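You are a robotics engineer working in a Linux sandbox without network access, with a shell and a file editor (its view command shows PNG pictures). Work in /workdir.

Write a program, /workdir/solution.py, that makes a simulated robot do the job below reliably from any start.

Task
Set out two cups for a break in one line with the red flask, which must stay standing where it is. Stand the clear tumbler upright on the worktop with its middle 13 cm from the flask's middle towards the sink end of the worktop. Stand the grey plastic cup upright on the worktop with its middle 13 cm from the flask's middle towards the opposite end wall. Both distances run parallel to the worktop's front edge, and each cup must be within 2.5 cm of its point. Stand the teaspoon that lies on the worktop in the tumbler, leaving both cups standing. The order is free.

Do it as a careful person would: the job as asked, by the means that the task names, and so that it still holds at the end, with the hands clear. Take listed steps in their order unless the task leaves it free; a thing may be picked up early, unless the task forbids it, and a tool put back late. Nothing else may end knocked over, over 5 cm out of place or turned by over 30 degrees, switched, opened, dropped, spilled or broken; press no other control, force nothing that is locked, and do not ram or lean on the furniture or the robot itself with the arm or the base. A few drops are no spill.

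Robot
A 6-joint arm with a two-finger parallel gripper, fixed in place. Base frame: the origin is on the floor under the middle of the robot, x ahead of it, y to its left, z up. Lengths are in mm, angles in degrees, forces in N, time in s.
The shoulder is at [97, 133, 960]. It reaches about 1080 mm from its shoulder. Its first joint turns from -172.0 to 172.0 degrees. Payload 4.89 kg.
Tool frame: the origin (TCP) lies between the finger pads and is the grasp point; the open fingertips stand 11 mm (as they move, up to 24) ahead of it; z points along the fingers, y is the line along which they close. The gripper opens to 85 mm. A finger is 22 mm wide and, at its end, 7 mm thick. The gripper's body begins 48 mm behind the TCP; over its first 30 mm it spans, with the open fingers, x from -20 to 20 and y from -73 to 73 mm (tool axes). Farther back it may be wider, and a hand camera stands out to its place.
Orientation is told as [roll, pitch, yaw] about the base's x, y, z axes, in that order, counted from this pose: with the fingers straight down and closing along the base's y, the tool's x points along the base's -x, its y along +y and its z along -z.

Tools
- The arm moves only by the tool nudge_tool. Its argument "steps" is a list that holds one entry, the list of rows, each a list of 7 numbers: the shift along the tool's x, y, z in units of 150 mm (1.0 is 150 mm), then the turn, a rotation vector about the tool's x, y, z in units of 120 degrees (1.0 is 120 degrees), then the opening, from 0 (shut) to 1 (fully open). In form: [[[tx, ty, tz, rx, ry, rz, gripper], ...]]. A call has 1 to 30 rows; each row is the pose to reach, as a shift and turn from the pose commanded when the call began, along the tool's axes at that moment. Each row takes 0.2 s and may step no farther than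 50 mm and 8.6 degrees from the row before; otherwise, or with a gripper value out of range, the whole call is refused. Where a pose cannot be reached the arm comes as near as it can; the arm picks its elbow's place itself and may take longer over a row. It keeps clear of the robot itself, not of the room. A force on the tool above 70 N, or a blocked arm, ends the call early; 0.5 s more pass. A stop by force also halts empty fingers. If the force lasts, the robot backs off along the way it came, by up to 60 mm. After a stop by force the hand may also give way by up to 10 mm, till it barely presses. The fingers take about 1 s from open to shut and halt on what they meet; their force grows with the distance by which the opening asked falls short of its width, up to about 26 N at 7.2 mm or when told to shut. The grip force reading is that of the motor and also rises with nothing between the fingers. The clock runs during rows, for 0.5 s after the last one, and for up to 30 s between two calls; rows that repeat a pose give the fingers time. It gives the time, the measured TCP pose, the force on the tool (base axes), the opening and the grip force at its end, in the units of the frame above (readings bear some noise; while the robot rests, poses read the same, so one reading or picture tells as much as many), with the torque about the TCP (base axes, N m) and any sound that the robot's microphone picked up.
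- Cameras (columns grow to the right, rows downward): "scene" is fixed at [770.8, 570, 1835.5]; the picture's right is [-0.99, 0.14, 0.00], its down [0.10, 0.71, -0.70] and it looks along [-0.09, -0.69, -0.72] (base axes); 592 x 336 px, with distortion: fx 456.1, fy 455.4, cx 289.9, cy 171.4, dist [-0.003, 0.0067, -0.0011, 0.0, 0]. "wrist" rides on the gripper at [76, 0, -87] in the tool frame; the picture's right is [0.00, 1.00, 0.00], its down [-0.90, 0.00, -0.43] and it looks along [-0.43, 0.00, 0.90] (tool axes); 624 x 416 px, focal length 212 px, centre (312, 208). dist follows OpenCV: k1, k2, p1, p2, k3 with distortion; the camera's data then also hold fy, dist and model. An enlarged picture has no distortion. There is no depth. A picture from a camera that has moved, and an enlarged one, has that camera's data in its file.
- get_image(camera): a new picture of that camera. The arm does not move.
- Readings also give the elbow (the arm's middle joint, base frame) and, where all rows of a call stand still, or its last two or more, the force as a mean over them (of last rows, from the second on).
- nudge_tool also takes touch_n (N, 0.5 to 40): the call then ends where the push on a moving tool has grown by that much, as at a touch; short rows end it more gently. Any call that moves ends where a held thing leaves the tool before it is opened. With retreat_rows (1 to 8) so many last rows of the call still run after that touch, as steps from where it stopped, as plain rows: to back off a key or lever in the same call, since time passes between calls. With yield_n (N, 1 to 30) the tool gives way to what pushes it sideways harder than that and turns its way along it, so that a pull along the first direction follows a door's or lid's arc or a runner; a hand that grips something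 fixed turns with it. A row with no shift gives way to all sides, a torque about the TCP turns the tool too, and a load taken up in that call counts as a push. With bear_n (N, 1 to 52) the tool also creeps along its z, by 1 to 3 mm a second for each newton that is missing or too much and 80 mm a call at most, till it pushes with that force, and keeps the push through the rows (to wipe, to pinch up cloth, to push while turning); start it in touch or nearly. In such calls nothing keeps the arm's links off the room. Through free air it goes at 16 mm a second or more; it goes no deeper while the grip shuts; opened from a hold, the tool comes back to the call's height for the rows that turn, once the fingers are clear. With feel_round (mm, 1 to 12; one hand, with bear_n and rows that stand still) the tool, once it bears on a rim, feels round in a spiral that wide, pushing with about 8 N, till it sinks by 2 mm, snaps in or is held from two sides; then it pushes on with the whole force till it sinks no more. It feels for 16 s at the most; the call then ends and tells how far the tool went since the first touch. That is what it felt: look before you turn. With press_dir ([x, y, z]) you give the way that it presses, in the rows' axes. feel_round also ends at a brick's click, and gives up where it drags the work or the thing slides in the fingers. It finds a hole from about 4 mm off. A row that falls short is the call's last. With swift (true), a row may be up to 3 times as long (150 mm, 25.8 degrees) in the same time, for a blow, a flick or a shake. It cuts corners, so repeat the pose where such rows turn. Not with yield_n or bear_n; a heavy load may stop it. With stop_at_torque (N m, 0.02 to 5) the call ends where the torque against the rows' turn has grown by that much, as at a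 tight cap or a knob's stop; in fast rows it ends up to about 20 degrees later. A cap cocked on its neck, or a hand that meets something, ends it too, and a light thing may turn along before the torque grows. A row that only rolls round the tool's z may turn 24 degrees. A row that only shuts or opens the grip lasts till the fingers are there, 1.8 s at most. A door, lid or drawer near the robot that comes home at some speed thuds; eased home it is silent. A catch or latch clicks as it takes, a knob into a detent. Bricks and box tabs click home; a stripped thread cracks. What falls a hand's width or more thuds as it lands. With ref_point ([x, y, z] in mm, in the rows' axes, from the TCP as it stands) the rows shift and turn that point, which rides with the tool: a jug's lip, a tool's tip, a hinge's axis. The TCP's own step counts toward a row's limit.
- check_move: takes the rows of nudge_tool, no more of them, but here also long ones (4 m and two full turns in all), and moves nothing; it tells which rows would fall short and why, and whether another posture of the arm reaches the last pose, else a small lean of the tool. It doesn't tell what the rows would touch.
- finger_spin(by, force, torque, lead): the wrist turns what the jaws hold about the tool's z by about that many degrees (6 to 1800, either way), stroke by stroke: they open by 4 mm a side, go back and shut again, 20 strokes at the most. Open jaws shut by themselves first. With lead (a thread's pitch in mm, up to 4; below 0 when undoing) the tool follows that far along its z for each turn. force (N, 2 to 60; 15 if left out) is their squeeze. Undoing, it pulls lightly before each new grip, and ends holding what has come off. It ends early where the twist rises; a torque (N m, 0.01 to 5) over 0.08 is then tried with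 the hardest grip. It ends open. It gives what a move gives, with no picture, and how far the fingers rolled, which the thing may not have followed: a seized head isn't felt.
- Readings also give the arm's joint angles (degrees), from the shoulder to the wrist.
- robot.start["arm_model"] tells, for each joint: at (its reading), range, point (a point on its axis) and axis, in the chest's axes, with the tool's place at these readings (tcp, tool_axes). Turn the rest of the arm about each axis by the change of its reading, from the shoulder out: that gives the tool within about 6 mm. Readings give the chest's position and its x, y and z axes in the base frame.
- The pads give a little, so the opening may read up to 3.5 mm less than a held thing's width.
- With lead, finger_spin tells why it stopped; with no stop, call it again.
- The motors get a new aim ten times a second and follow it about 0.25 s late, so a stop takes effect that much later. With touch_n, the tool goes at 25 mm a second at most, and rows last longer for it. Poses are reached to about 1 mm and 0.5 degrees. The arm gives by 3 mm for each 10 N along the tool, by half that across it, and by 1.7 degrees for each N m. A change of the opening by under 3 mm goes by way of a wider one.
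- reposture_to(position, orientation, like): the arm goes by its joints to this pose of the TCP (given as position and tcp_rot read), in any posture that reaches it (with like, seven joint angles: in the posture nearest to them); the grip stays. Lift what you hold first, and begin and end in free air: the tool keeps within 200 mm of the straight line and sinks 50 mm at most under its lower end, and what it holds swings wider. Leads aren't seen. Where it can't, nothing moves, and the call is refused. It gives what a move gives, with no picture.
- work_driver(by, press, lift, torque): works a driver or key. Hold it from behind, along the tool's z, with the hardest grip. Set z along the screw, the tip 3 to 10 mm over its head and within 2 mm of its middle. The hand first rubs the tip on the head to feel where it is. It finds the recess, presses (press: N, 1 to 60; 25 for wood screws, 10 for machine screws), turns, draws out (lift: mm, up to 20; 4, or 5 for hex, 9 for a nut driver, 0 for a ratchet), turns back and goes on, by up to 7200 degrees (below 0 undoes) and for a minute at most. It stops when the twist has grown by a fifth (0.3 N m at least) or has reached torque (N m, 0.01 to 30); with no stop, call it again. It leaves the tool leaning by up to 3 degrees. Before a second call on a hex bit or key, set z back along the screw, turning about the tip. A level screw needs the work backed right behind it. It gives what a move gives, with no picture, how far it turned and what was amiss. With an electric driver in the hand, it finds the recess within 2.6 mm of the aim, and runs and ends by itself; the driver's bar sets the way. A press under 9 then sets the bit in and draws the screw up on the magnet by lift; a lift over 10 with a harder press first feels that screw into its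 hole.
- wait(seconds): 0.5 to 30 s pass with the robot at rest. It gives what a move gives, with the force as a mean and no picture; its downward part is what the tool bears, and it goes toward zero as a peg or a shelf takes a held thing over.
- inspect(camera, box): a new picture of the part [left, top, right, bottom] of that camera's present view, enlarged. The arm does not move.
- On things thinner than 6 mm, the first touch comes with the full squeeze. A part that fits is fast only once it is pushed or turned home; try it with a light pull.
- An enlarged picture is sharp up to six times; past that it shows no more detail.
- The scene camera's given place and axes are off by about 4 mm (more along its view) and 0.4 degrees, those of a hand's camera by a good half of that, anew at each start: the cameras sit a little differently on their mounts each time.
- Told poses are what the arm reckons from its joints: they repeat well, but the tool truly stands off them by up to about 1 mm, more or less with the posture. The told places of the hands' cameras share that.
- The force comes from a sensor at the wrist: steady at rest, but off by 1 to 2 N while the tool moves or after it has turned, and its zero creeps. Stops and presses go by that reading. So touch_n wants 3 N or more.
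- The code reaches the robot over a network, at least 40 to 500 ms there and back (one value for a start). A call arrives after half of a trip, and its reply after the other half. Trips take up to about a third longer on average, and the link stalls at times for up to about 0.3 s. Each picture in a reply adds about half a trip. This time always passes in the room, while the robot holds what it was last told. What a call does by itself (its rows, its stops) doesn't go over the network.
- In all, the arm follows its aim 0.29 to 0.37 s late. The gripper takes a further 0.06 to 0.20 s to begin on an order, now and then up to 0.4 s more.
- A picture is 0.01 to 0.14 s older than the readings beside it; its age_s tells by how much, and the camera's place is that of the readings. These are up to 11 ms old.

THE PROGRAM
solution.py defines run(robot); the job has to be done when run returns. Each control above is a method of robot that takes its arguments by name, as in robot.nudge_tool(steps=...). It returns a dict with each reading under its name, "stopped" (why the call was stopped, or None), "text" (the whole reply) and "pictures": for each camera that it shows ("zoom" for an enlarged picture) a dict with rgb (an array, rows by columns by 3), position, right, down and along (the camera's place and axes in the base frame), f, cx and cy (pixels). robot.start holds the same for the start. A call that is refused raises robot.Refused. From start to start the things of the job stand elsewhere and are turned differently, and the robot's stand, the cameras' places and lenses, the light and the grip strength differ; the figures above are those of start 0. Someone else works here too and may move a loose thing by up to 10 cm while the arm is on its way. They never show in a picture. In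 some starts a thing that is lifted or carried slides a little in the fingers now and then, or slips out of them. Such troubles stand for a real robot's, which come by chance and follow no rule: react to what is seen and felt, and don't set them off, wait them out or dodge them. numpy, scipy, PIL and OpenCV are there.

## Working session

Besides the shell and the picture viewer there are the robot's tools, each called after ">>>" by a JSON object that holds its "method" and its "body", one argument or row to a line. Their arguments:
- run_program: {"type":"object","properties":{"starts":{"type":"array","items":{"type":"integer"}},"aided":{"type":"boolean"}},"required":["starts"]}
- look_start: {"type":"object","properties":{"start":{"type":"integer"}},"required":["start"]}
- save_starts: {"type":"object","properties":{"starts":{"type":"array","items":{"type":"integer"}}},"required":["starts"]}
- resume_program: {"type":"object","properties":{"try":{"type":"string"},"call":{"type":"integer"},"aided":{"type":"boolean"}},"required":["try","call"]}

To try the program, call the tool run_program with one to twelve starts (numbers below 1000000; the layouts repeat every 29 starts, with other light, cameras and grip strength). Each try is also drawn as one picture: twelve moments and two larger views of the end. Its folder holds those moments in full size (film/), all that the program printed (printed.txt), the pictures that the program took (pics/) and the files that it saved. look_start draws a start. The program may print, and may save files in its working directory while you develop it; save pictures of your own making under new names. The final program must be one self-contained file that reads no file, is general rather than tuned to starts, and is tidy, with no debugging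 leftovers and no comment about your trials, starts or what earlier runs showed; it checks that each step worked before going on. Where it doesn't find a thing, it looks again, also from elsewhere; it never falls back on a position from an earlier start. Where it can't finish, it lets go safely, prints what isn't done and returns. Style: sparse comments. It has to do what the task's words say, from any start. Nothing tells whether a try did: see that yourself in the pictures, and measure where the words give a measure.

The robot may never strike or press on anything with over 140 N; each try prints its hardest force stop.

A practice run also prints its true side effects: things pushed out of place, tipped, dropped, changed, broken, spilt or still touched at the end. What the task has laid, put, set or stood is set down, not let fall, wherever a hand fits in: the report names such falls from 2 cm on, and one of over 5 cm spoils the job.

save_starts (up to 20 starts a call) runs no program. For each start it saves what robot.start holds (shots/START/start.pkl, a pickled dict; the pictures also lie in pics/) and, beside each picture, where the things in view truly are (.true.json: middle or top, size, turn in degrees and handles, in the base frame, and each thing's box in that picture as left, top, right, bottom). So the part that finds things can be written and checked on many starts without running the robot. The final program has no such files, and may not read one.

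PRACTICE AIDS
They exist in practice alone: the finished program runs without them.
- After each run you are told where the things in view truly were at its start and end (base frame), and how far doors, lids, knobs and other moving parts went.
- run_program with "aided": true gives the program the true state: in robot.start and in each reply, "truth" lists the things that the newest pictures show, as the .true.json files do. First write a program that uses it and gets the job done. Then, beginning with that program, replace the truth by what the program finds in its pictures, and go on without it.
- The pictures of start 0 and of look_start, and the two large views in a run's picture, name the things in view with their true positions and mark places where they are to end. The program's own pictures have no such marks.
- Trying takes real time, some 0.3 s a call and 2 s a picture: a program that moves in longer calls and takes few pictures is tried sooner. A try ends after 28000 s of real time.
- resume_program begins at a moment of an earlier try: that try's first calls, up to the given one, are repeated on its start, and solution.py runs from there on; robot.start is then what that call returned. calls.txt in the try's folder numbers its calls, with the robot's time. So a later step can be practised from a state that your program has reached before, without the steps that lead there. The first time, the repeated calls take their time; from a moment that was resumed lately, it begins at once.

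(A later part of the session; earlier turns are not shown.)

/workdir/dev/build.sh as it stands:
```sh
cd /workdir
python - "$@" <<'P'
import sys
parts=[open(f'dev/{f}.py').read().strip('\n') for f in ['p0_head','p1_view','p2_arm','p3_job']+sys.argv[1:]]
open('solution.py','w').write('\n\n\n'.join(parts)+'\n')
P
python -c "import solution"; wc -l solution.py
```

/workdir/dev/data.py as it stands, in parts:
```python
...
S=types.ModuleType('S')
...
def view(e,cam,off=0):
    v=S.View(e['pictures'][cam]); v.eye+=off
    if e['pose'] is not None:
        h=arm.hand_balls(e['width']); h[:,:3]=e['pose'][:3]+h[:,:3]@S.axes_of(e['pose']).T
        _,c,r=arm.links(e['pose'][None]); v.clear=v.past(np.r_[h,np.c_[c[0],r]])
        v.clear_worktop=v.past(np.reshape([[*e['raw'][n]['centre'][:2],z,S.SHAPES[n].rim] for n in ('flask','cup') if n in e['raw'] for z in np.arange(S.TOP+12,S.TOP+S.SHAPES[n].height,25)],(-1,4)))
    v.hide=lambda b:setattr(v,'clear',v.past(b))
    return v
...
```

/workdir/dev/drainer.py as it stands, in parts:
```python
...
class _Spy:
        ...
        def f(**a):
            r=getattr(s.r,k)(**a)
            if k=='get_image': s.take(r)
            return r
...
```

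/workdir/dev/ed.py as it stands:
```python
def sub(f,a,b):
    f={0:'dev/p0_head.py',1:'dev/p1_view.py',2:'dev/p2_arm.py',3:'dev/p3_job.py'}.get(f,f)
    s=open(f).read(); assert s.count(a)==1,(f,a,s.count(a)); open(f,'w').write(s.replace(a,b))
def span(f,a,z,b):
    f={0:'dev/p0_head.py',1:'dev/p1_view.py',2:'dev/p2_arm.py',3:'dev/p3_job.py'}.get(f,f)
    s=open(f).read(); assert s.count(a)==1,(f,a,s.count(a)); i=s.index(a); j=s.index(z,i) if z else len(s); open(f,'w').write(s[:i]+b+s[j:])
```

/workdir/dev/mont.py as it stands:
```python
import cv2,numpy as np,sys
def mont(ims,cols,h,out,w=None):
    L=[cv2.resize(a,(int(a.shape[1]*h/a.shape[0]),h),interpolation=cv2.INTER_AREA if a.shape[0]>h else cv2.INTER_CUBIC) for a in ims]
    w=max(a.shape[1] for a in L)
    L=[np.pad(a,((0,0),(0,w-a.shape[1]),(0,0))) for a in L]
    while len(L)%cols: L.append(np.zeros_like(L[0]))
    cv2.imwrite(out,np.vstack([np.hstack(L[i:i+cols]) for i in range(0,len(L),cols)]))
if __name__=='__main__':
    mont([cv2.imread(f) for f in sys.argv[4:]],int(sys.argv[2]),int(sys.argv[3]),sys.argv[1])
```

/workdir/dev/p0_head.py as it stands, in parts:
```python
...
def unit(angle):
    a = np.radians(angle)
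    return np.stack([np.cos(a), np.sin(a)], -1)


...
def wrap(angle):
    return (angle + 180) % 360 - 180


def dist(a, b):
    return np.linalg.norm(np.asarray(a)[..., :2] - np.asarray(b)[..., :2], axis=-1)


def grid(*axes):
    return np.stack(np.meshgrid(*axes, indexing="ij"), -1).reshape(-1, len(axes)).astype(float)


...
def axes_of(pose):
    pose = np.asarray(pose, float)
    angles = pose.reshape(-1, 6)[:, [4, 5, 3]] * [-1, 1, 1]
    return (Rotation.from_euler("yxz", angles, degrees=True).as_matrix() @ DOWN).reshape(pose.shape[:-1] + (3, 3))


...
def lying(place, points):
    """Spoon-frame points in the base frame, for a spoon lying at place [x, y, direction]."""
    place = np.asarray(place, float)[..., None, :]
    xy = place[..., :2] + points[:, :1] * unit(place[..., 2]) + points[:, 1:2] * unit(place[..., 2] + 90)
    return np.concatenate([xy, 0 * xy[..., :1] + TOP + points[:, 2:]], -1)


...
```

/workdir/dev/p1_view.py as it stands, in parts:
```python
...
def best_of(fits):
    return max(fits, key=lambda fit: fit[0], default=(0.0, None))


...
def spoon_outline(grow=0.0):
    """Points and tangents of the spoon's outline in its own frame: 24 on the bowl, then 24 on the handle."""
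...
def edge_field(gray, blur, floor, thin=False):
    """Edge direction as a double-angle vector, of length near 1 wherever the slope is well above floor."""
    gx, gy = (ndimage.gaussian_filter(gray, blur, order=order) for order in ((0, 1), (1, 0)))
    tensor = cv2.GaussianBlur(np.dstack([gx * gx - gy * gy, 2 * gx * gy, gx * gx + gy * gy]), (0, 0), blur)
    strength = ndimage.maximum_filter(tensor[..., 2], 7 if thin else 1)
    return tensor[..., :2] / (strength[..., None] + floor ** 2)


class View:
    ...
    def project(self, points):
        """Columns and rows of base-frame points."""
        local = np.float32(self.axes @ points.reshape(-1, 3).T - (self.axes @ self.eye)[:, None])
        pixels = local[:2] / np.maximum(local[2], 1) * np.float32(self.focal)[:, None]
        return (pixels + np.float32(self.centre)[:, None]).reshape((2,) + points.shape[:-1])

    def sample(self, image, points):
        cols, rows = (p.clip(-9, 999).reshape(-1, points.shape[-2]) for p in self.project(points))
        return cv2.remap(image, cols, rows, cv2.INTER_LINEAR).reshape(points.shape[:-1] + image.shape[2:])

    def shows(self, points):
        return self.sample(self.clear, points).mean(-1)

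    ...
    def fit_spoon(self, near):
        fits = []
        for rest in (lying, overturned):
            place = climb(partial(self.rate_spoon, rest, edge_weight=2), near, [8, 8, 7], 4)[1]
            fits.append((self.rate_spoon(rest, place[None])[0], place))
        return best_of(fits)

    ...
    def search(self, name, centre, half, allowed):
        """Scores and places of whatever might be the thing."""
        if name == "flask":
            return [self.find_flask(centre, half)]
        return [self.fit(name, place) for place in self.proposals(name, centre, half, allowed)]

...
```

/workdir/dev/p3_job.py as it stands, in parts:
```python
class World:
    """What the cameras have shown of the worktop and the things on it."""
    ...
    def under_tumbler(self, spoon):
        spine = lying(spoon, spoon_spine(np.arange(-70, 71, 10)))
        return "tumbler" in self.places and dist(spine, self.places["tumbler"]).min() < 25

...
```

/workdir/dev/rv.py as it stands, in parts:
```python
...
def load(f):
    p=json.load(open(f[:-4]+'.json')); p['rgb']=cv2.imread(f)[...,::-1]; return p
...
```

>>> {"method": "run_program", "body": {
  "starts": [152,144,146,142,149,162,165,170,164,160],
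  "aided": true
}}

```text
start 152: the program ran to its end; ended at 745 s after 327 calls; force stops 0; side effects: none; picture: runs/036_start152/film.png
truly, at the start (base frame, mm): tumbler middle [757.0, -127.0, 896.0], turned 127.0 degrees; right worktop top [402.0, -783.0, 850.0], turned -135.0 degrees; plastic cup middle [530.0, -230.0, 900.0], turned 120.0 degrees; teaspoon middle [647.0, -286.0, 857.0], turned 175.0 degrees; vacuum flask middle [828.0, -303.0, 976.0], turned -135.0 degrees
truly, at the end (base frame, mm): tumbler middle [922.0, -215.0, 896.0], turned 83.0 degrees; right worktop top [402.0, -783.0, 850.0], turned -135.0 degrees; plastic cup middle [737.0, -398.0, 900.0], turned 154.0 degrees; teaspoon middle [893.0, -13.0, 845.0], turned -170.0 degrees; glass top [922.0, -215.0, 862.0], turned 83.0 degrees; vacuum flask middle [828.0, -303.0, 976.0], turned -135.0 degrees; flask cup middle [828.0, -303.0, 1082.0], turned -135.0 degrees
Setback: the fingers did not close on the tumbler
SB the held thing slipped out of the fingers; at 63 845.0 169; SB the fingertips did not find the worktop; SB the fingertips did not find the worktop; SB the fingertips did not find the worktop; SB the fingertips did not find the worktop; SB the fingertips did not find the worktop; SB the fingertips did not find the worktop; SB the fingertips did not find the worktop; SB the fingertips did not find the worktop; SB the fingertips did not find the worktop; SB the fingertips did not find the worktop; SB the fingertips did not find the worktop; SB the fingertips did not find the worktop; SB the fingertips did not find the worktop; SB the fingertips did not find the worktop;

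start 144: the program ran to its end; ended at 853 s after 342 calls; force stops 0; side effects: none; picture: runs/036_start144/film.png
truly, at the start (base frame, mm): tumbler middle [690.0, -174.0, 896.0], turned 71.0 degrees; right worktop top [437.0, -677.0, 850.0], turned -135.0 degrees; plastic cup middle [529.0, -492.0, 900.0], turned 119.0 degrees; teaspoon middle [642.0, -314.0, 857.0], turned -10.0 degrees; vacuum flask middle [956.0, -334.0, 976.0], turned -135.0 degrees; dish rack middle [257.0, -719.0, 913.0], turned -135.0 degrees
truly, at the end (base frame, mm): tumbler middle [1052.0, -243.0, 896.0], turned 39.0 degrees; right worktop top [437.0, -677.0, 850.0], turned -135.0 degrees; plastic cup middle [869.0, -428.0, 900.0], turned 172.0 degrees; glass top [1052.0, -243.0, 862.0], turned 39.0 degrees; vacuum flask middle [956.0, -334.0, 976.0], turned -135.0 degrees; flask cup middle [956.0, -334.0, 1082.0], turned -135.0 degrees
Setback: the fingers do not pass the tumbler
at -41 857.0 18; at 70 847.0 24; SB the fingertips did not find the worktop; SB the fingertips did not find the worktop; SB the fingertips did not find the worktop; SB the fingertips did not find the worktop; SB the fingertips did not find the worktop; SB the fingertips did not find the worktop; SB the fingertips did not find the worktop; SB the fingertips did not find the worktop; SB the fingertips did not find the worktop; SB the fingertips did not find the worktop; SB the fingertips did not find the worktop; SB the fingertips did not find the worktop; SB the fingertips did not find the worktop; SB the fingertips did not find the worktop;

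start 146: the program ran to its end; ended at 632 s after 260 calls; force stops 0; side effects: none; picture: runs/036_start146/film.png
truly, at the start (base frame, mm): tumbler middle [688.0, -156.0, 896.0], turned 62.0 degrees; right worktop top [508.0, -748.0, 850.0], turned -135.0 degrees; plastic cup middle [493.0, -490.0, 900.0], turned 179.0 degrees; teaspoon middle [568.0, -329.0, 857.0], turned 96.0 degrees; glass top [688.0, -156.0, 862.0], turned 62.0 degrees; vacuum flask middle [951.0, -358.0, 976.0], turned -135.0 degrees; dish rack middle [339.0, -735.0, 913.0], turned -135.0 degrees
truly, at the end (base frame, mm): tumbler middle [1049.0, -271.0, 896.0], turned 34.0 degrees; right worktop top [508.0, -748.0, 850.0], turned -135.0 degrees; plastic cup middle [864.0, -452.0, 900.0], turned -129.0 degrees; teaspoon middle [1058.0, -280.0, 917.0], turned 135.0 degrees; glass top [1049.0, -271.0, 862.0], turned 34.0 degrees; vacuum flask middle [951.0, -358.0, 976.0], turned -135.0 degrees; flask cup middle [951.0, -358.0, 1082.0], turned -135.0 degrees
Setback: the fingers did not close on the tumbler
at -45 857.0 0; SB no clear route; at -62 857.0 0; at 19 850.0 16; at -74 857.0 0; SB no clear route; at -21 857.0 0;

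start 142: the program ran to its end; ended at 596 s after 288 calls; force stops 0; side effects: none; picture: runs/036_start142/film.png
truly, at the start (base frame, mm): tumbler middle [699.0, -175.0, 896.0], turned 127.0 degrees; right worktop top [437.0, -748.0, 850.0], turned -135.0 degrees; plastic cup middle [515.0, -431.0, 900.0], turned -68.0 degrees; teaspoon middle [638.0, -345.0, 857.0], turned 103.0 degrees; vacuum flask middle [866.0, -352.0, 976.0], turned -135.0 degrees; flask cup middle [866.0, -352.0, 1082.0], turned -135.0 degrees
truly, at the end (base frame, mm): tumbler middle [962.0, -263.0, 896.0], turned 79.0 degrees; right worktop top [437.0, -748.0, 850.0], turned -135.0 degrees; plastic cup middle [777.0, -448.0, 900.0], turned -4.0 degrees; glass top [962.0, -263.0, 862.0], turned 79.0 degrees; vacuum flask middle [866.0, -352.0, 976.0], turned -135.0 degrees; flask cup middle [866.0, -352.0, 1082.0], turned -135.0 degrees; dish rack middle [330.0, -717.0, 913.0], turned -135.0 degrees
at -40 857.0 5; SB the held thing slipped out of the fingers; at -52 857.0 5; at -15 850.0 16; at 42 850.0 10; at 12 851.0 8; SB the fingertips did not find the worktop; SB the fingertips did not find the worktop; SB the fingertips did not find the worktop; SB the fingertips did not find the worktop; SB the fingertips did not find the worktop; SB the fingertips did not find the worktop;

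start 149: the program ran to its end; ended at 824 s after 344 calls; force stops 0; side effects: none; picture: runs/036_start149/film.png
truly, at the start (base frame, mm): tumbler middle [747.0, -240.0, 896.0], turned 105.0 degrees; right worktop top [437.0, -748.0, 850.0], turned -135.0 degrees; plastic cup middle [488.0, -540.0, 900.0], turned 149.0 degrees; teaspoon middle [591.0, -191.0, 857.0], turned -142.0 degrees; glass top [747.0, -240.0, 862.0], turned 105.0 degrees; vacuum flask middle [845.0, -360.0, 976.0], turned -135.0 degrees
truly, at the end (base frame, mm): tumbler middle [942.0, -273.0, 896.0], turned 60.0 degrees; right worktop top [437.0, -748.0, 850.0], turned -135.0 degrees; plastic cup middle [756.0, -453.0, 900.0], turned -151.0 degrees; glass top [942.0, -273.0, 862.0], turned 60.0 degrees; vacuum flask middle [845.0, -360.0, 976.0], turned -135.0 degrees; flask cup middle [845.0, -360.0, 1082.0], turned -135.0 degrees
SB the fingers did not close on the spoon's handle; at -20 850.0 16; SB the fingers did not close on the spoon's handle; at 61 845.0 1; SB the fingertips did not find the worktop; SB the fingertips did not find the worktop; SB the fingertips did not find the worktop; SB the fingertips did not find the worktop; SB the fingertips did not find the worktop; SB the fingertips did not find the worktop; SB the fingertips did not find the worktop; SB the fingertips did not find the worktop; SB the fingertips did not find the worktop; SB the fingertips did not find the worktop; SB the fingertips did not find the worktop; SB the fingertips did not find the worktop;

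start 162: the program ran to its end; ended at 486 s after 224 calls; force stops 0; side effects: none; picture: runs/036_start162/film.png
truly, at the start (base frame, mm): tumbler middle [844.0, -73.0, 896.0], turned 50.0 degrees; right worktop top [472.0, -783.0, 850.0], turned -135.0 degrees; plastic cup middle [481.0, -513.0, 900.0], turned 148.0 degrees; teaspoon middle [605.0, -376.0, 857.0], turned 102.0 degrees; glass top [844.0, -73.0, 862.0], turned 50.0 degrees; vacuum flask middle [900.0, -298.0, 976.0], turned -135.0 degrees; flask cup middle [900.0, -298.0, 1082.0], turned -135.0 degrees
truly, at the end (base frame, mm): tumbler middle [994.0, -208.0, 896.0], turned -5.0 degrees; right worktop top [472.0, -783.0, 850.0], turned -135.0 degrees; plastic cup middle [810.0, -391.0, 900.0], turned -135.0 degrees; teaspoon middle [1006.0, -217.0, 916.0], turned 140.0 degrees; glass top [994.0, -208.0, 862.0], turned -5.0 degrees; vacuum flask middle [900.0, -298.0, 976.0], turned -135.0 degrees; flask cup middle [900.0, -298.0, 1082.0], turned -135.0 degrees
at 13 857.0 0; at -21 857.0 0; at -21 850.0 9; at 45 850.0 17; SB the held thing slipped out of the fingers; at 5 858.0 176;

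start 165: the program ran to its end; ended at 915 s after 363 calls; force stops 0; side effects: none; picture: runs/036_start165/film.png
truly, at the start (base frame, mm): tumbler middle [723.0, -46.0, 896.0], turned -77.0 degrees; right worktop top [437.0, -748.0, 850.0], turned -135.0 degrees; plastic cup middle [577.0, -375.0, 900.0], turned -151.0 degrees; teaspoon middle [656.0, -318.0, 857.0], turned 150.0 degrees; glass top [723.0, -46.0, 862.0], turned -77.0 degrees; vacuum flask middle [878.0, -345.0, 976.0], turned -135.0 degrees; dish rack middle [310.0, -737.0, 913.0], turned -135.0 degrees
truly, at the end (base frame, mm): tumbler middle [973.0, -260.0, 896.0], turned -133.0 degrees; right worktop top [437.0, -748.0, 850.0], turned -135.0 degrees; plastic cup middle [788.0, -441.0, 900.0], turned -103.0 degrees; teaspoon middle [970.0, -36.0, 845.0], turned -31.0 degrees; glass top [973.0, -260.0, 862.0], turned -133.0 degrees; vacuum flask middle [878.0, -345.0, 976.0], turned -135.0 degrees; flask cup middle [878.0, -345.0, 1082.0], turned -135.0 degrees
SB the held thing slipped out of the fingers; SB the held thing slipped out of the fingers; at 27 850.0 9; at -20 857.0 5; at 55 852.0 19; at 52 845.0 8; SB the fingertips did not find the worktop; SB the fingertips did not find the worktop; SB the fingertips did not find the worktop; SB the fingertips did not find the worktop; SB the fingertips did not find the worktop; SB the fingertips did not find the worktop; SB the fingertips did not find the worktop; SB the fingertips did not find the worktop; SB the fingertips did not find the worktop; SB the fingertips did not find the worktop;

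start 170: the program ran to its end; ended at 498 s after 227 calls; force stops 0; side effects: none; picture: runs/036_start170/film.png
truly, at the start (base frame, mm): tumbler middle [757.0, -243.0, 896.0], turned 34.0 degrees; right worktop top [437.0, -748.0, 850.0], turned -135.0 degrees; plastic cup middle [506.0, -397.0, 900.0], turned 118.0 degrees; teaspoon middle [464.0, -279.0, 857.0], turned 62.0 degrees; glass top [757.0, -243.0, 862.0], turned 34.0 degrees; vacuum flask middle [844.0, -325.0, 976.0], turned -135.0 degrees; flask cup middle [844.0, -325.0, 1082.0], turned -135.0 degrees
truly, at the end (base frame, mm): tumbler middle [943.0, -237.0, 896.0], turned -2.0 degrees; right worktop top [437.0, -748.0, 850.0], turned -135.0 degrees; plastic cup middle [757.0, -423.0, 900.0], turned 172.0 degrees; vacuum flask middle [844.0, -325.0, 976.0], turned -135.0 degrees; flask cup middle [844.0, -325.0, 1082.0], turned -135.0 degrees
at -41 857.0 0; at -35 855.0 3; at -44 857.0 0; SB no clear route; at -40 857.0 0; at -27 857.0 18;

start 164: the program ran to its end; ended at 458 s after 210 calls; force stops 0; side effects: none; picture: runs/036_start164/film.png
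truly, at the start (base frame, mm): tumbler middle [864.0, -88.0, 896.0], turned 110.0 degrees; plastic cup middle [750.0, -303.0, 900.0], turned -138.0 degrees; teaspoon middle [610.0, -154.0, 857.0], turned -64.0 degrees; glass top [864.0, -88.0, 862.0], turned 110.0 degrees; vacuum flask middle [851.0, -339.0, 976.0], turned -135.0 degrees
truly, at the end (base frame, mm): tumbler middle [945.0, -251.0, 896.0], turned 62.0 degrees; right worktop top [472.0, -713.0, 850.0], turned -135.0 degrees; plastic cup middle [767.0, -434.0, 900.0], turned -114.0 degrees; teaspoon middle [949.0, -263.0, 917.0], turned 111.0 degrees; glass top [945.0, -251.0, 862.0], turned 62.0 degrees; vacuum flask middle [851.0, -339.0, 976.0], turned -135.0 degrees; flask cup middle [851.0, -339.0, 1082.0], turned -135.0 degrees; dish rack middle [397.0, -650.0, 913.0], turned -135.0 degrees
at -16 853.0 13; at -44 857.0 18; at -62 857.0 13; SB the fingers did not close on the spoon's handle; at -40 857.0 6; at -65 857.0 5;

start 160: the program ran to its end; ended at 747 s after 373 calls; force stops 0; side effects: none; picture: runs/036_start160/film.png
truly, at the start (base frame, mm): tumbler middle [698.0, -51.0, 896.0], turned 59.0 degrees; right worktop top [437.0, -748.0, 850.0], turned -135.0 degrees; plastic cup middle [638.0, -462.0, 900.0], turned -70.0 degrees; teaspoon middle [723.0, -243.0, 857.0], turned 28.0 degrees; glass top [698.0, -51.0, 862.0], turned 59.0 degrees; vacuum flask middle [896.0, -460.0, 976.0], turned -135.0 degrees; dish rack middle [331.0, -716.0, 913.0], turned -135.0 degrees
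truly, at the end (base frame, mm): tumbler middle [991.0, -370.0, 896.0], turned 16.0 degrees; right worktop top [437.0, -748.0, 850.0], turned -135.0 degrees; plastic cup middle [804.0, -554.0, 900.0], turned -37.0 degrees; teaspoon middle [942.0, -51.0, 845.0], turned 99.0 degrees; glass top [991.0, -370.0, 862.0], turned 16.0 degrees; vacuum flask middle [896.0, -460.0, 976.0], turned -135.0 degrees; flask cup middle [896.0, -460.0, 1082.0], turned -135.0 degrees; dish rack middle [331.0, -716.0, 913.0], turned -135.0 degrees
at -23 850.0 9; SB the hand fell short of its pose; at -44 857.0 5; at 6 850.0 15; SB the held thing slipped out of the fingers; SB the held thing slipped out of the fingers; SB the fingers did not close on the spoon's handle; SB the fingers did not close on the spoon's handle; SB the fingers did not close on the spoon's handle; SB the fingers did not close on the spoon's handle; SB the fingers did not close on the spoon's handle; SB the fingers did not close on the spoon's handle; SB the fingers did not close on the spoon's handle; SB the fingers did not close on the spoon's handle; SB the fingers did not close on the spoon's handle; SB the fingers did not close on the spoon's handle;
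```

```bash
cd /workdir && export OMP_NUM_THREADS=1 OPENBLAS_NUM_THREADS=1 && bash dev/build.sh && cat > dev/d1.py <<'E'
from data import *
import cv2
from mont import mont
from copy import copy
def V(e): return view(e,'wrist',S.axes_of(e['pose'])@e['mount'])
def since(v,old):
    rows,cols=v.gray.shape
    px=S.grid(np.arange(rows),np.arange(cols))[:,::-1]
    rays=np.c_[(px-v.centre)/v.focal,np.ones(len(px))]@v.axes
    pts=v.eye+rays*((S.TOP-v.eye[2])/np.minimum(rays[:,2:],-0.1))
    before=old.sample(old.gray,pts.reshape(rows,cols,3))
    ch=v.gray-before; ch-=np.median(ch)
    return np.where(before>2,ch,0)
if __name__=='__main__':
  out=[]
  for r in (165,149,142):
    L=pickle.load(open(f'runs/036_start{r}/log.pkl','rb'))
    ks=[k for k,e in enumerate(L) if e['tag'].startswith('again')]
    for k in ks[-3:]:
        e=L[k]; o=dict(L[int(e['tag'][6:])],mount=e['mount']); print(e['pose']-o['pose'],e['raw']['spoon'])
        ch=since(V(e),V(o)); out+= [e['pictures']['wrist']['rgb'][:290,:,::-1], np.dstack([np.uint8((128+ch[:290]*250).clip(0,255))]*3)]
  mont(out,4,220,'dev/a.png')
E
python dev/d1.py
```

```text
1144 solution.py
[-0.1   0.1   0.1   0.33 -0.1   0.09] {'name': 'teaspoon', 'centre': [970.0, -36.0, 845.0], 'size': [140.0, 29.0, 14.0], 'yaw': -31.0, 'tilt': 8, 'foot_top_z': [835.0, 856.0], 'handles': [[954.0, -26.0, 845.0]]}
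[ 0.    0.1  -0.1  -0.23 -0.2  -0.09] {'name': 'teaspoon', 'centre': [970.0, -36.0, 845.0], 'size': [140.0, 29.0, 14.0], 'yaw': -31.0, 'tilt': 8, 'foot_top_z': [835.0, 856.0], 'handles': [[954.0, -26.0, 845.0]]}
[ 0.2  -0.2  -0.4  -0.03  0.1   0.19] {'name': 'teaspoon', 'centre': [970.0, -36.0, 845.0], 'size': [140.0, 29.0, 14.0], 'yaw': -31.0, 'tilt': 8, 'foot_top_z': [835.0, 856.0], 'handles': [[954.0, -26.0, 845.0]]}
[ 0.    0.8   1.5   0.07 -0.   -0.1 ] {'name': 'teaspoon', 'centre': [967.0, -20.0, 845.0], 'size': [140.0, 29.0, 14.0], 'yaw': -45.0, 'tilt': 1, 'foot_top_z': [836.0, 854.0], 'handles': [[954.0, -6.0, 844.0]]}
[ 0.3 -0.2 -0.1 -0.1 -0.1  0. ] {'name': 'teaspoon', 'centre': [967.0, -20.0, 845.0], 'size': [140.0, 29.0, 14.0], 'yaw': -45.0, 'tilt': 1, 'foot_top_z': [836.0, 854.0], 'handles': [[954.0, -6.0, 844.0]]}
[ 0.1  -0.4   0.1   0.17  0.1  -0.09] {'name': 'teaspoon', 'centre': [967.0, -20.0, 845.0], 'size': [140.0, 29.0, 14.0], 'yaw': -45.0, 'tilt': 1, 'foot_top_z': [836.0, 854.0], 'handles': [[954.0, -6.0, 844.0]]}
[ 0.   -0.5   0.9   0.05  0.1  -0.19] {'name': 'teaspoon', 'centre': [895.0, -20.0, 851.0], 'size': [140.0, 29.0, 14.0], 'yaw': 173.0, 'tilt': 8, 'foot_top_z': [835.0, 868.0], 'handles': [[914.0, -22.0, 849.0]]}
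[-0.1   0.5   0.8   0.13 -0.    0.09] {'name': 'teaspoon', 'centre': [895.0, -20.0, 851.0], 'size': [140.0, 29.0, 14.0], 'yaw': 173.0, 'tilt': 8, 'foot_top_z': [835.0, 868.0], 'handles': [[914.0, -22.0, 849.0]]}
[ 0.   -0.9  -1.5  -0.13 -0.1  -0.09] {'name': 'teaspoon', 'centre': [895.0, -20.0, 851.0], 'size': [140.0, 29.0, 14.0], 'yaw': 173.0, 'tilt': 8, 'foot_top_z': [835.0, 868.0], 'handles': [[914.0, -22.0, 849.0]]}
```

View /workdir/dev/a.png

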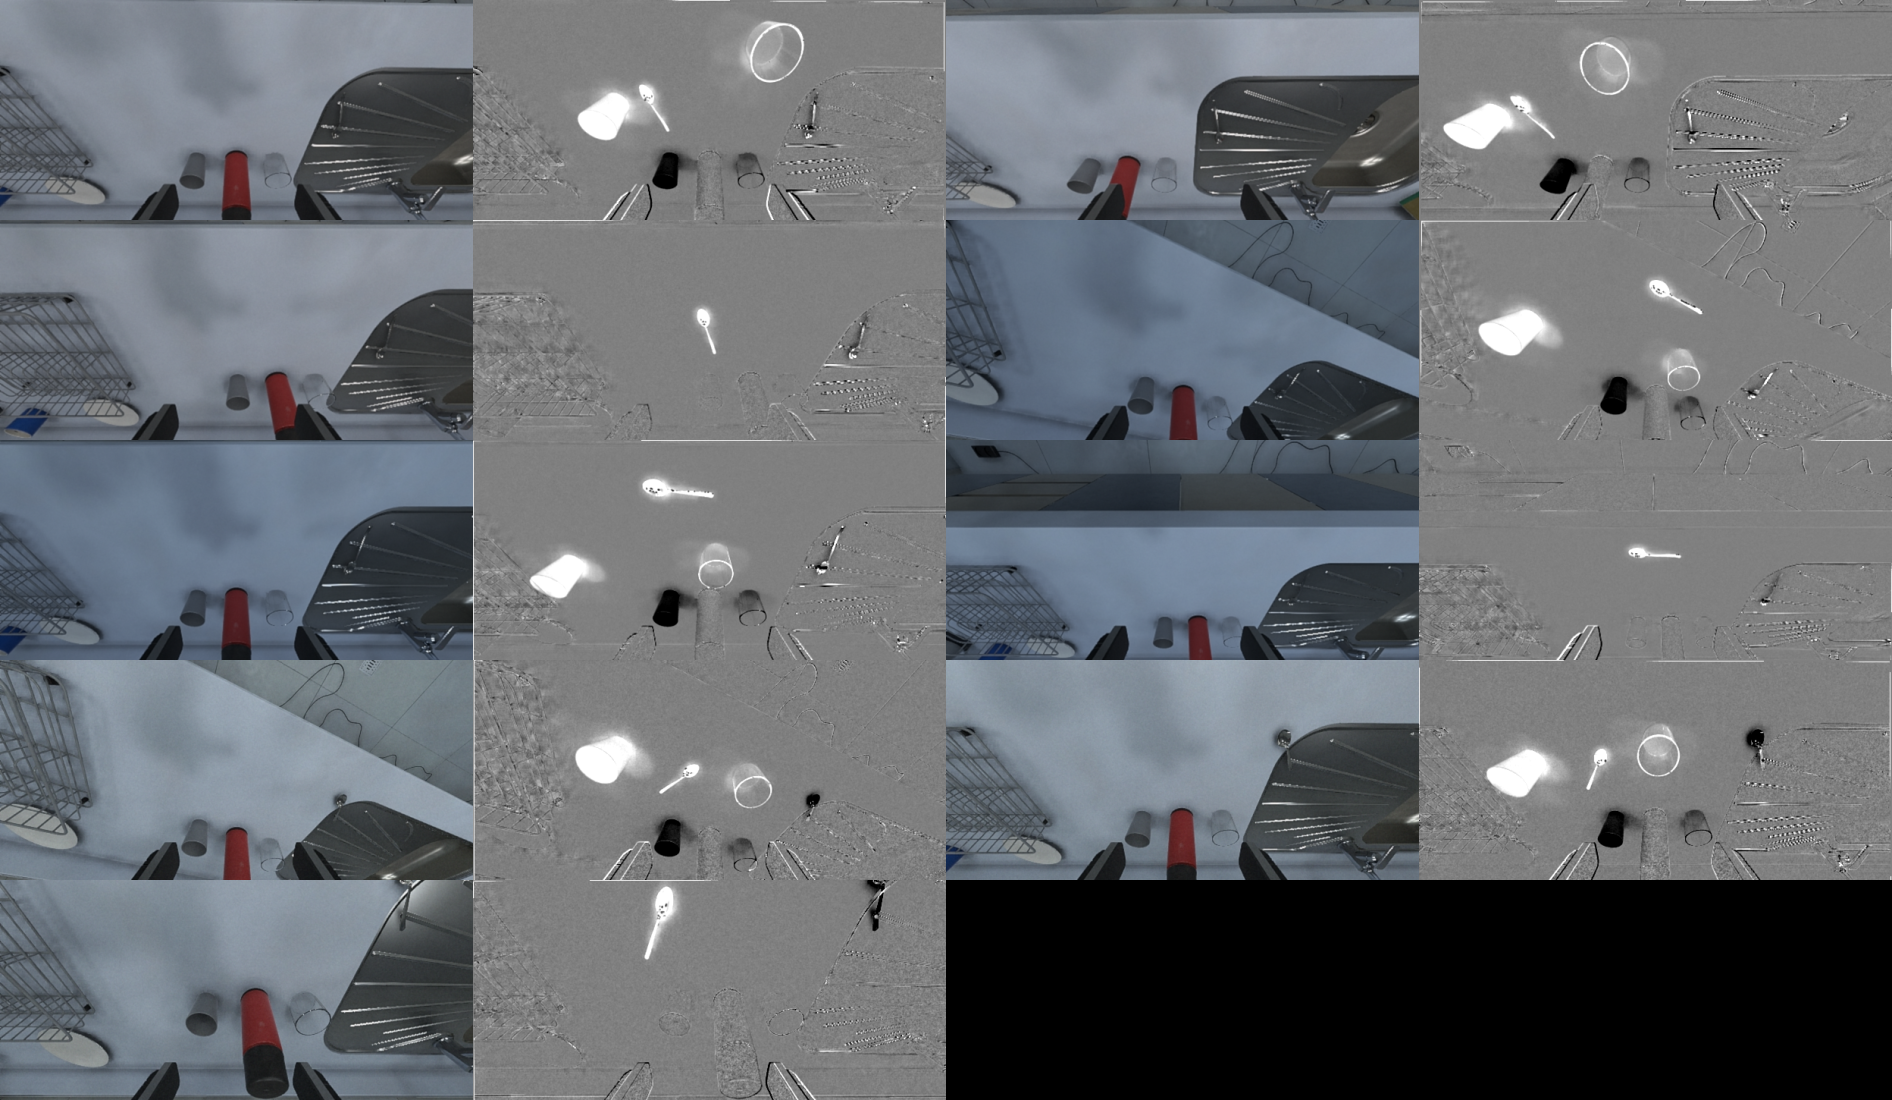

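```bash
cd /workdir && export OMP_NUM_THREADS=1 OPENBLAS_NUM_THREADS=1 && cat > dev/mkdr.py <<'E'
from data import *
again,close,tours=[],[],[]
for d in sorted(glob.glob('runs/036_*')):
    L=pickle.load(open(d+'/log.pkl','rb')); seen=set()
    for k,e in enumerate(L):
        t=e['raw']['spoon']; e['id']=f'{d[-3:]}:{k}'; e['tr']=np.array(t['centre'][:2]+[t['yaw']]); e['z']=t['centre'][2]; e['tilt']=t['tilt']
        key=(e['tag'],*np.round(e['tr']/8),round(e['pose'][2]/25))
        if e['tag'] in('empty','full'): tours.append(e)
        elif key in seen: continue
        elif e['tag'].startswith('again'):
            blk=k
            while L[blk+1]['tag'].startswith('again') and int(L[blk+1]['tag'][6:])>int(L[blk]['tag'][6:]): blk+=1
            t=L[blk]['raw']['spoon']; e['tr']=np.array(t['centre'][:2]+[t['yaw']]); e['z']=t['centre'][2]; e['tilt']=t['tilt']
            e['old']=L[int(e['tag'][6:])]; again.append(e)
        elif e['tag']=='close' and e['width']>20: close.append(e)
        seen.add(key)
for n,x in (('again',again),('close',close),('tours',tours)): pickle.dump(x,open(f'dev/dr_{n}.pkl','wb')); print(n,len(x))
import cv2
from mont import mont
out=[]
for e in [e for e in close if e['z']<856][:40]:
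    im=e['pictures']['wrist']['rgb'][60:400,190:434,::-1].copy(); cv2.putText(im,f"{e['id']} {e['z']:.0f}",(5,20),0,.6,(0,255,255),2); out.append(im)
mont(out,10,270,'dev/a.png')
E
python dev/mkdr.py
```

```text
again 147
close 119
tours 160
```

View /workdir/dev/a.png

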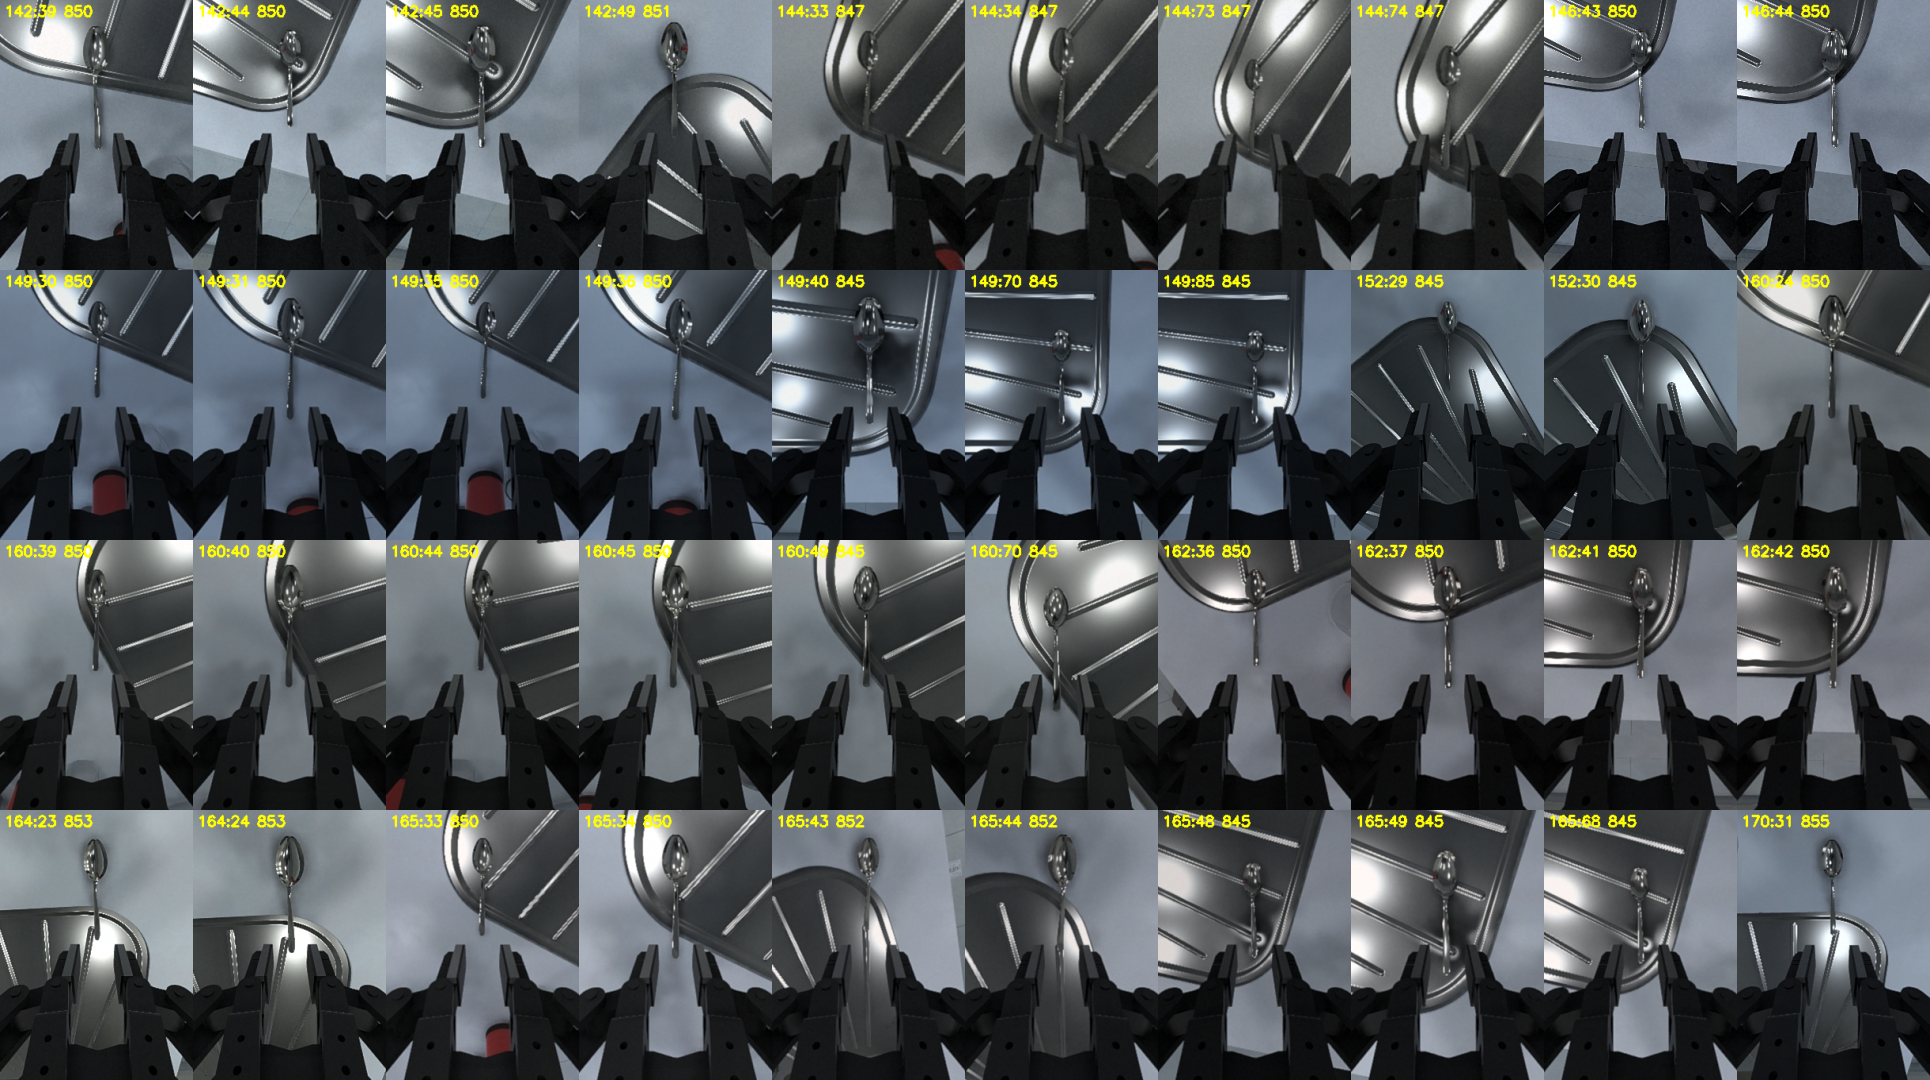

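```bash
cd /workdir && export OMP_NUM_THREADS=1 OPENBLAS_NUM_THREADS=1 && cat > dev/d2.py <<'E'
from data import *
import cv2,time
from scipy import ndimage
from mont import mont
from copy import copy
def V(e): return view(e,'wrist',S.axes_of(e['pose'])@e['mount'])
def since(v,old,mode):
    rows,cols=v.gray.shape
    px=S.grid(np.arange(rows),np.arange(cols))[:,::-1]
    rays=np.c_[(px-v.centre)/v.focal,np.ones(len(px))]@v.axes
    pts=v.eye+rays*((S.TOP-v.eye[2])/np.minimum(rays[:,2:],-0.1))
    before=old.sample(old.gray,pts.reshape(rows,cols,3))
    ch=v.gray-before; ch=np.abs(ch-np.median(ch))
    rng=lambda g,n:ndimage.morphological_gradient(g,n)
    k,cap,blur,ed=mode
    nov=(ch-k*np.minimum(rng(before,3),rng(v.gray,3))-0.02).clip(0,cap)/cap
    nov*=rng(cv2.GaussianBlur(v.gray,(0,0),0.8),7)>0.12
    if blur: nov=ndimage.grey_closing(nov,blur)
    w=copy(v); w.gray=-0.7*np.float32(nov)
    if ed: w.edges=S.edge_field(w.gray,1.0,0.03)
    return w
def world(e):
    w=S.World.__new__(S.World); w.arm=arm; w.frame,w.origin=e['frame']; w.rack=e['rack']; w.places=e['places']; return w
if __name__=='__main__':
  A=pickle.load(open('dev/dr_again.pkl','rb'))
  modes=eval(sys.argv[1]); res={m:[] for m in modes}; out=[]
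  for e in A[::int(sys.argv[2])]:
    v=V(e); o=V(dict(e['old'],mount=e['mount'])); W=world(e)
    pts=S.lying(e['tr'],S.spoon_outline()[0])
    if v.shows(pts)<.97: continue
    for m in modes:
        w=since(v,o,m) if m else v
        c=[f for f in w.search('spoon',W.origin+250*W.frame[1],680,W.on_worktop) if not W.under_tumbler(f[1])]
        good=lambda p:S.dist(p,e['tr'])<25 and abs(S.wrap(p[2]-e['tr'][2]))<20
        t=S.best_of(f for f in c if good(f[1])); f=S.best_of(f for f in c if not good(f[1]))
        lat=(t[1]-e['tr'])[:2]@S.unit(e['tr'][2]+90) if t[0] else np.nan
        res[m].append((t[0],f[0],lat,e['z']))
        if m==modes[-1] and (t[0]<.55 or f[0]>t[0]):
            x,y=v.project(pts).mean(1).astype(int); cr=lambda im:np.pad(im,((50,50),(50,50),(0,0)))[y:y+100,x:x+100]
            im=cv2.resize(np.hstack([cr(e['pictures']['wrist']['rgb'][...,::-1]),cr(np.dstack([np.uint8((255+w.gray*360).clip(0,255))]*3))]),None,fx=2,fy=2)
            cv2.putText(im,f"{e['id']} {t[0]:.2f} {f[0]:.2f} {w.fit_spoon(e['tr'])[0]:.2f}",(5,20),0,.6,(0,120,255),2); out.append(im)
  for m,r in res.items():
    r=np.array(r)
    for name,s in (('top',r[:,3]>855),('low',r[:,3]<=855)):
        print(m,name,s.sum(),'true',np.percentile(r[s,0],[5,25,50,75]),'false',np.percentile(r[s,1],[50,90,100]),'wins %.2f'%(r[s,0]>r[s,1]).mean(),'lat',np.nanpercentile(abs(r[s,2]),[50,90,100]))
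  if out: mont(out[:35],5,180,'dev/a.png')
E
time python dev/d2.py "[None,(0.6,0.2,3,0),(0.6,0.2,3,1)]" 2
```

```text
None top 43 true [0.24 0.33 0.55 0.75] false [0.33 0.41 0.49] wins 0.77 lat [1.52 3.17 5.39]
None low 27 true [0.   0.   0.   0.31] false [0.31 0.38 0.41] wins 0.19 lat [ 3.54  9.89 11.05]
(0.6, 0.2, 3, 0) top 43 true [0.4  0.53 0.58 0.66] false [0.3  0.45 0.55] wins 0.98 lat [ 1.13  4.01 13.21]
(0.6, 0.2, 3, 0) low 27 true [0.42 0.52 0.57 0.63] false [0.33 0.43 0.48] wins 1.00 lat [ 4.61  8.67 10.08]
(0.6, 0.2, 3, 1) top 43 true [0.41 0.5  0.59 0.65] false [0.35 0.53 0.58] wins 0.88 lat [1.75 3.44 6.74]
(0.6, 0.2, 3, 1) low 27 true [0.33 0.55 0.66 0.7 ] false [0.38 0.48 0.55] wins 0.85 lat [5.58 8.65 9.58]
real	4m41.699s
user	4m37.514s
sys	0m5.212s
```

View /workdir/dev/a.png

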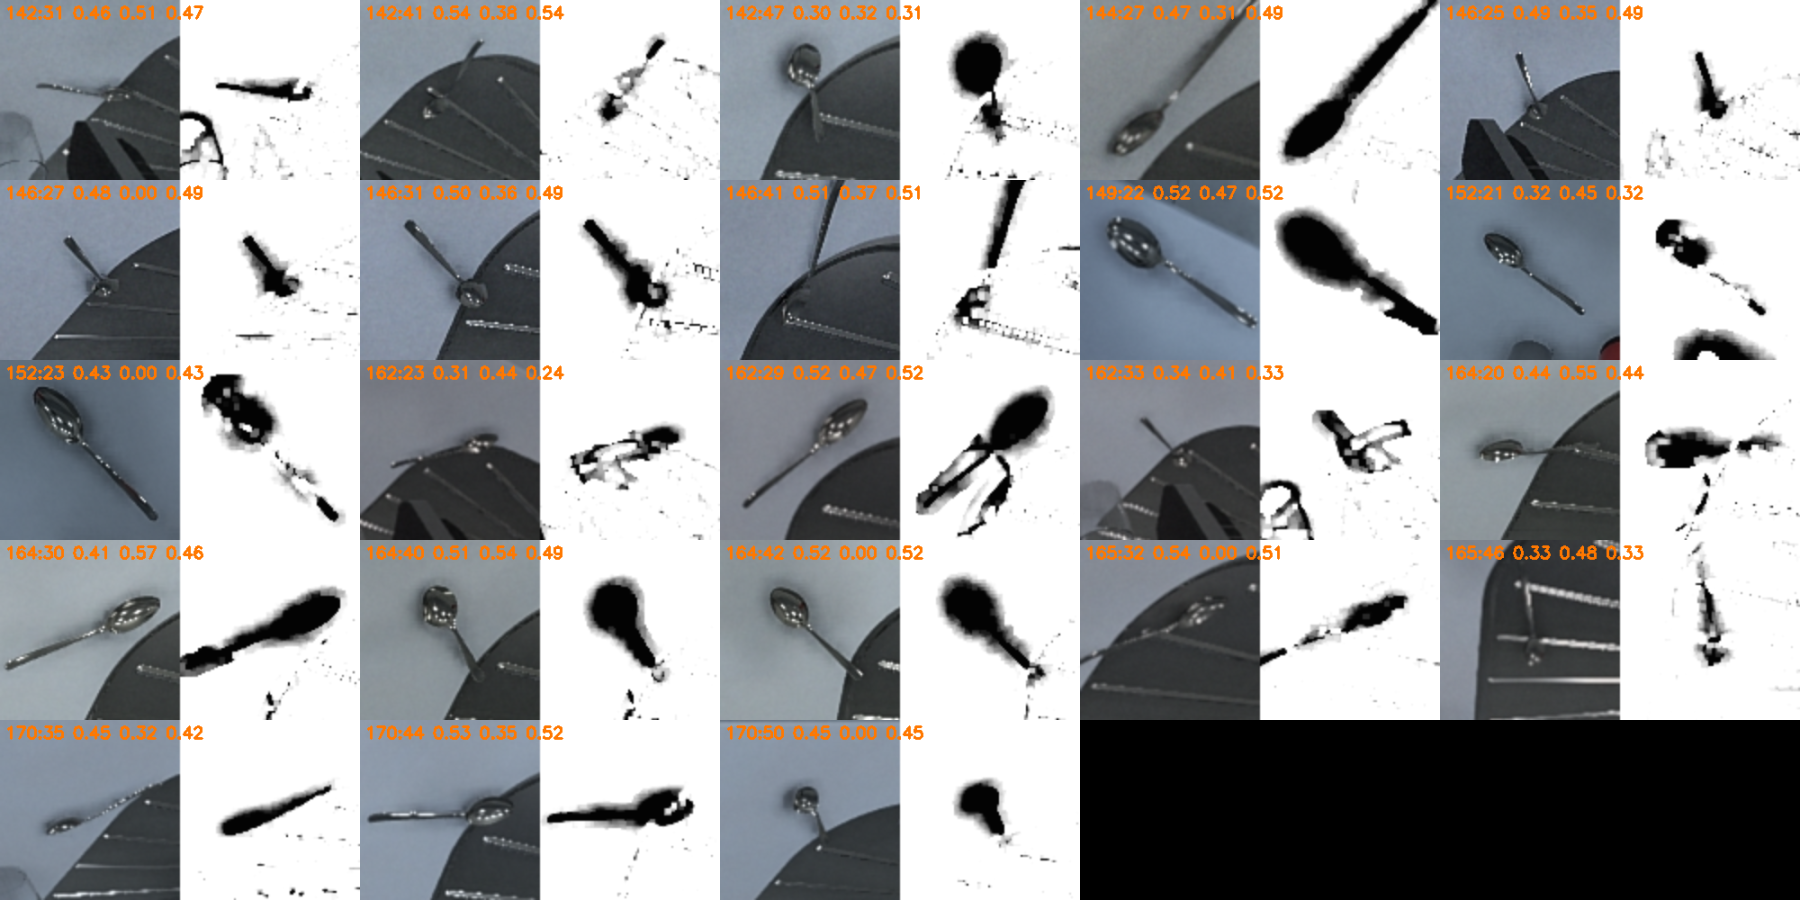

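```bash
cd /workdir && export OMP_NUM_THREADS=1 OPENBLAS_NUM_THREADS=1 && PYTHONPATH=dev python - <<'E'
from ed import *
span('dev/d2.py',"    k,cap,blur,ed=mode","def world","""    k,cap,halo,close,ghost=mode
    now=rng(v.gray,3)
    nov=ch-k*np.minimum(rng(before,3),now)
    nov=(nov-halo*ndimage.maximum_filter(nov,9)-0.02).clip(0,cap)/cap
    if ghost: nov*=ndimage.uniform_filter(now,5)>ghost
    if close: nov=ndimage.grey_closing(nov,close)
    w=copy(v); w.gray=-0.7*np.float32(nov)
    return w
""")
sub('dev/d2.py',"        if m==modes[-1] and","        if m==modes[-1] and f[0]>.42: print(e['id'],'%.2f %.2f'%(t[0],f[0]),(f[1]-e['tr']).round(),S.dist(f[1],e['places']['tumbler']).round(),S.dist(f[1],e['old']['raw']['spoon']['centre']).round())\n        if m==modes[-1] and")
E
time python dev/d2.py "[(0.6,0.2,0.15,3,0),(0.6,0.3,0,3,0),(0.4,0.2,0.15,0,0.1),(0.6,0.2,0.15,3,0.1)]" 2
```

```text
152:27 0.61 0.43 [-120. -442.  261.] 282.0 211.0
162:39 0.50 0.44 [  74. -157.  383.] 38.0 461.0
162:49 0.76 0.46 [ -4.   3. 174.] 200.0 452.0
(0.6, 0.2, 0.15, 3, 0) top 43 true [0.34 0.55 0.65 0.74] false [0.28 0.39 0.54] wins 0.95 lat [1.06 2.57 4.23]
(0.6, 0.2, 0.15, 3, 0) low 27 true [0.09 0.4  0.5  0.57] false [0.31 0.35 0.41] wins 0.89 lat [4.59 8.22 9.73]
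(0.6, 0.3, 0, 3, 0) top 43 true [0.41 0.58 0.65 0.72] false [0.28 0.39 0.54] wins 0.98 lat [1.23 2.56 4.39]
(0.6, 0.3, 0, 3, 0) low 27 true [0.37 0.51 0.58 0.66] false [0.29 0.36 0.41] wins 1.00 lat [ 4.62  8.04 10.1 ]
(0.4, 0.2, 0.15, 0, 0.1) top 43 true [0.34 0.57 0.69 0.77] false [0.27 0.36 0.48] wins 0.98 lat [1.24 3.18 4.83]
(0.4, 0.2, 0.15, 0, 0.1) low 27 true [0.26 0.37 0.42 0.52] false [0.29 0.35 0.44] wins 0.85 lat [4.85 7.99 9.35]
(0.6, 0.2, 0.15, 3, 0.1) top 43 true [0.35 0.6  0.71 0.79] false [0.28 0.37 0.46] wins 0.98 lat [1.05 2.57 4.37]
(0.6, 0.2, 0.15, 3, 0.1) low 27 true [0.31 0.4  0.5  0.58] false [0.27 0.35 0.44] wins 0.93 lat [4.62 8.33 9.73]
real	4m4.097s
user	4m0.426s
sys	0m5.588s
```

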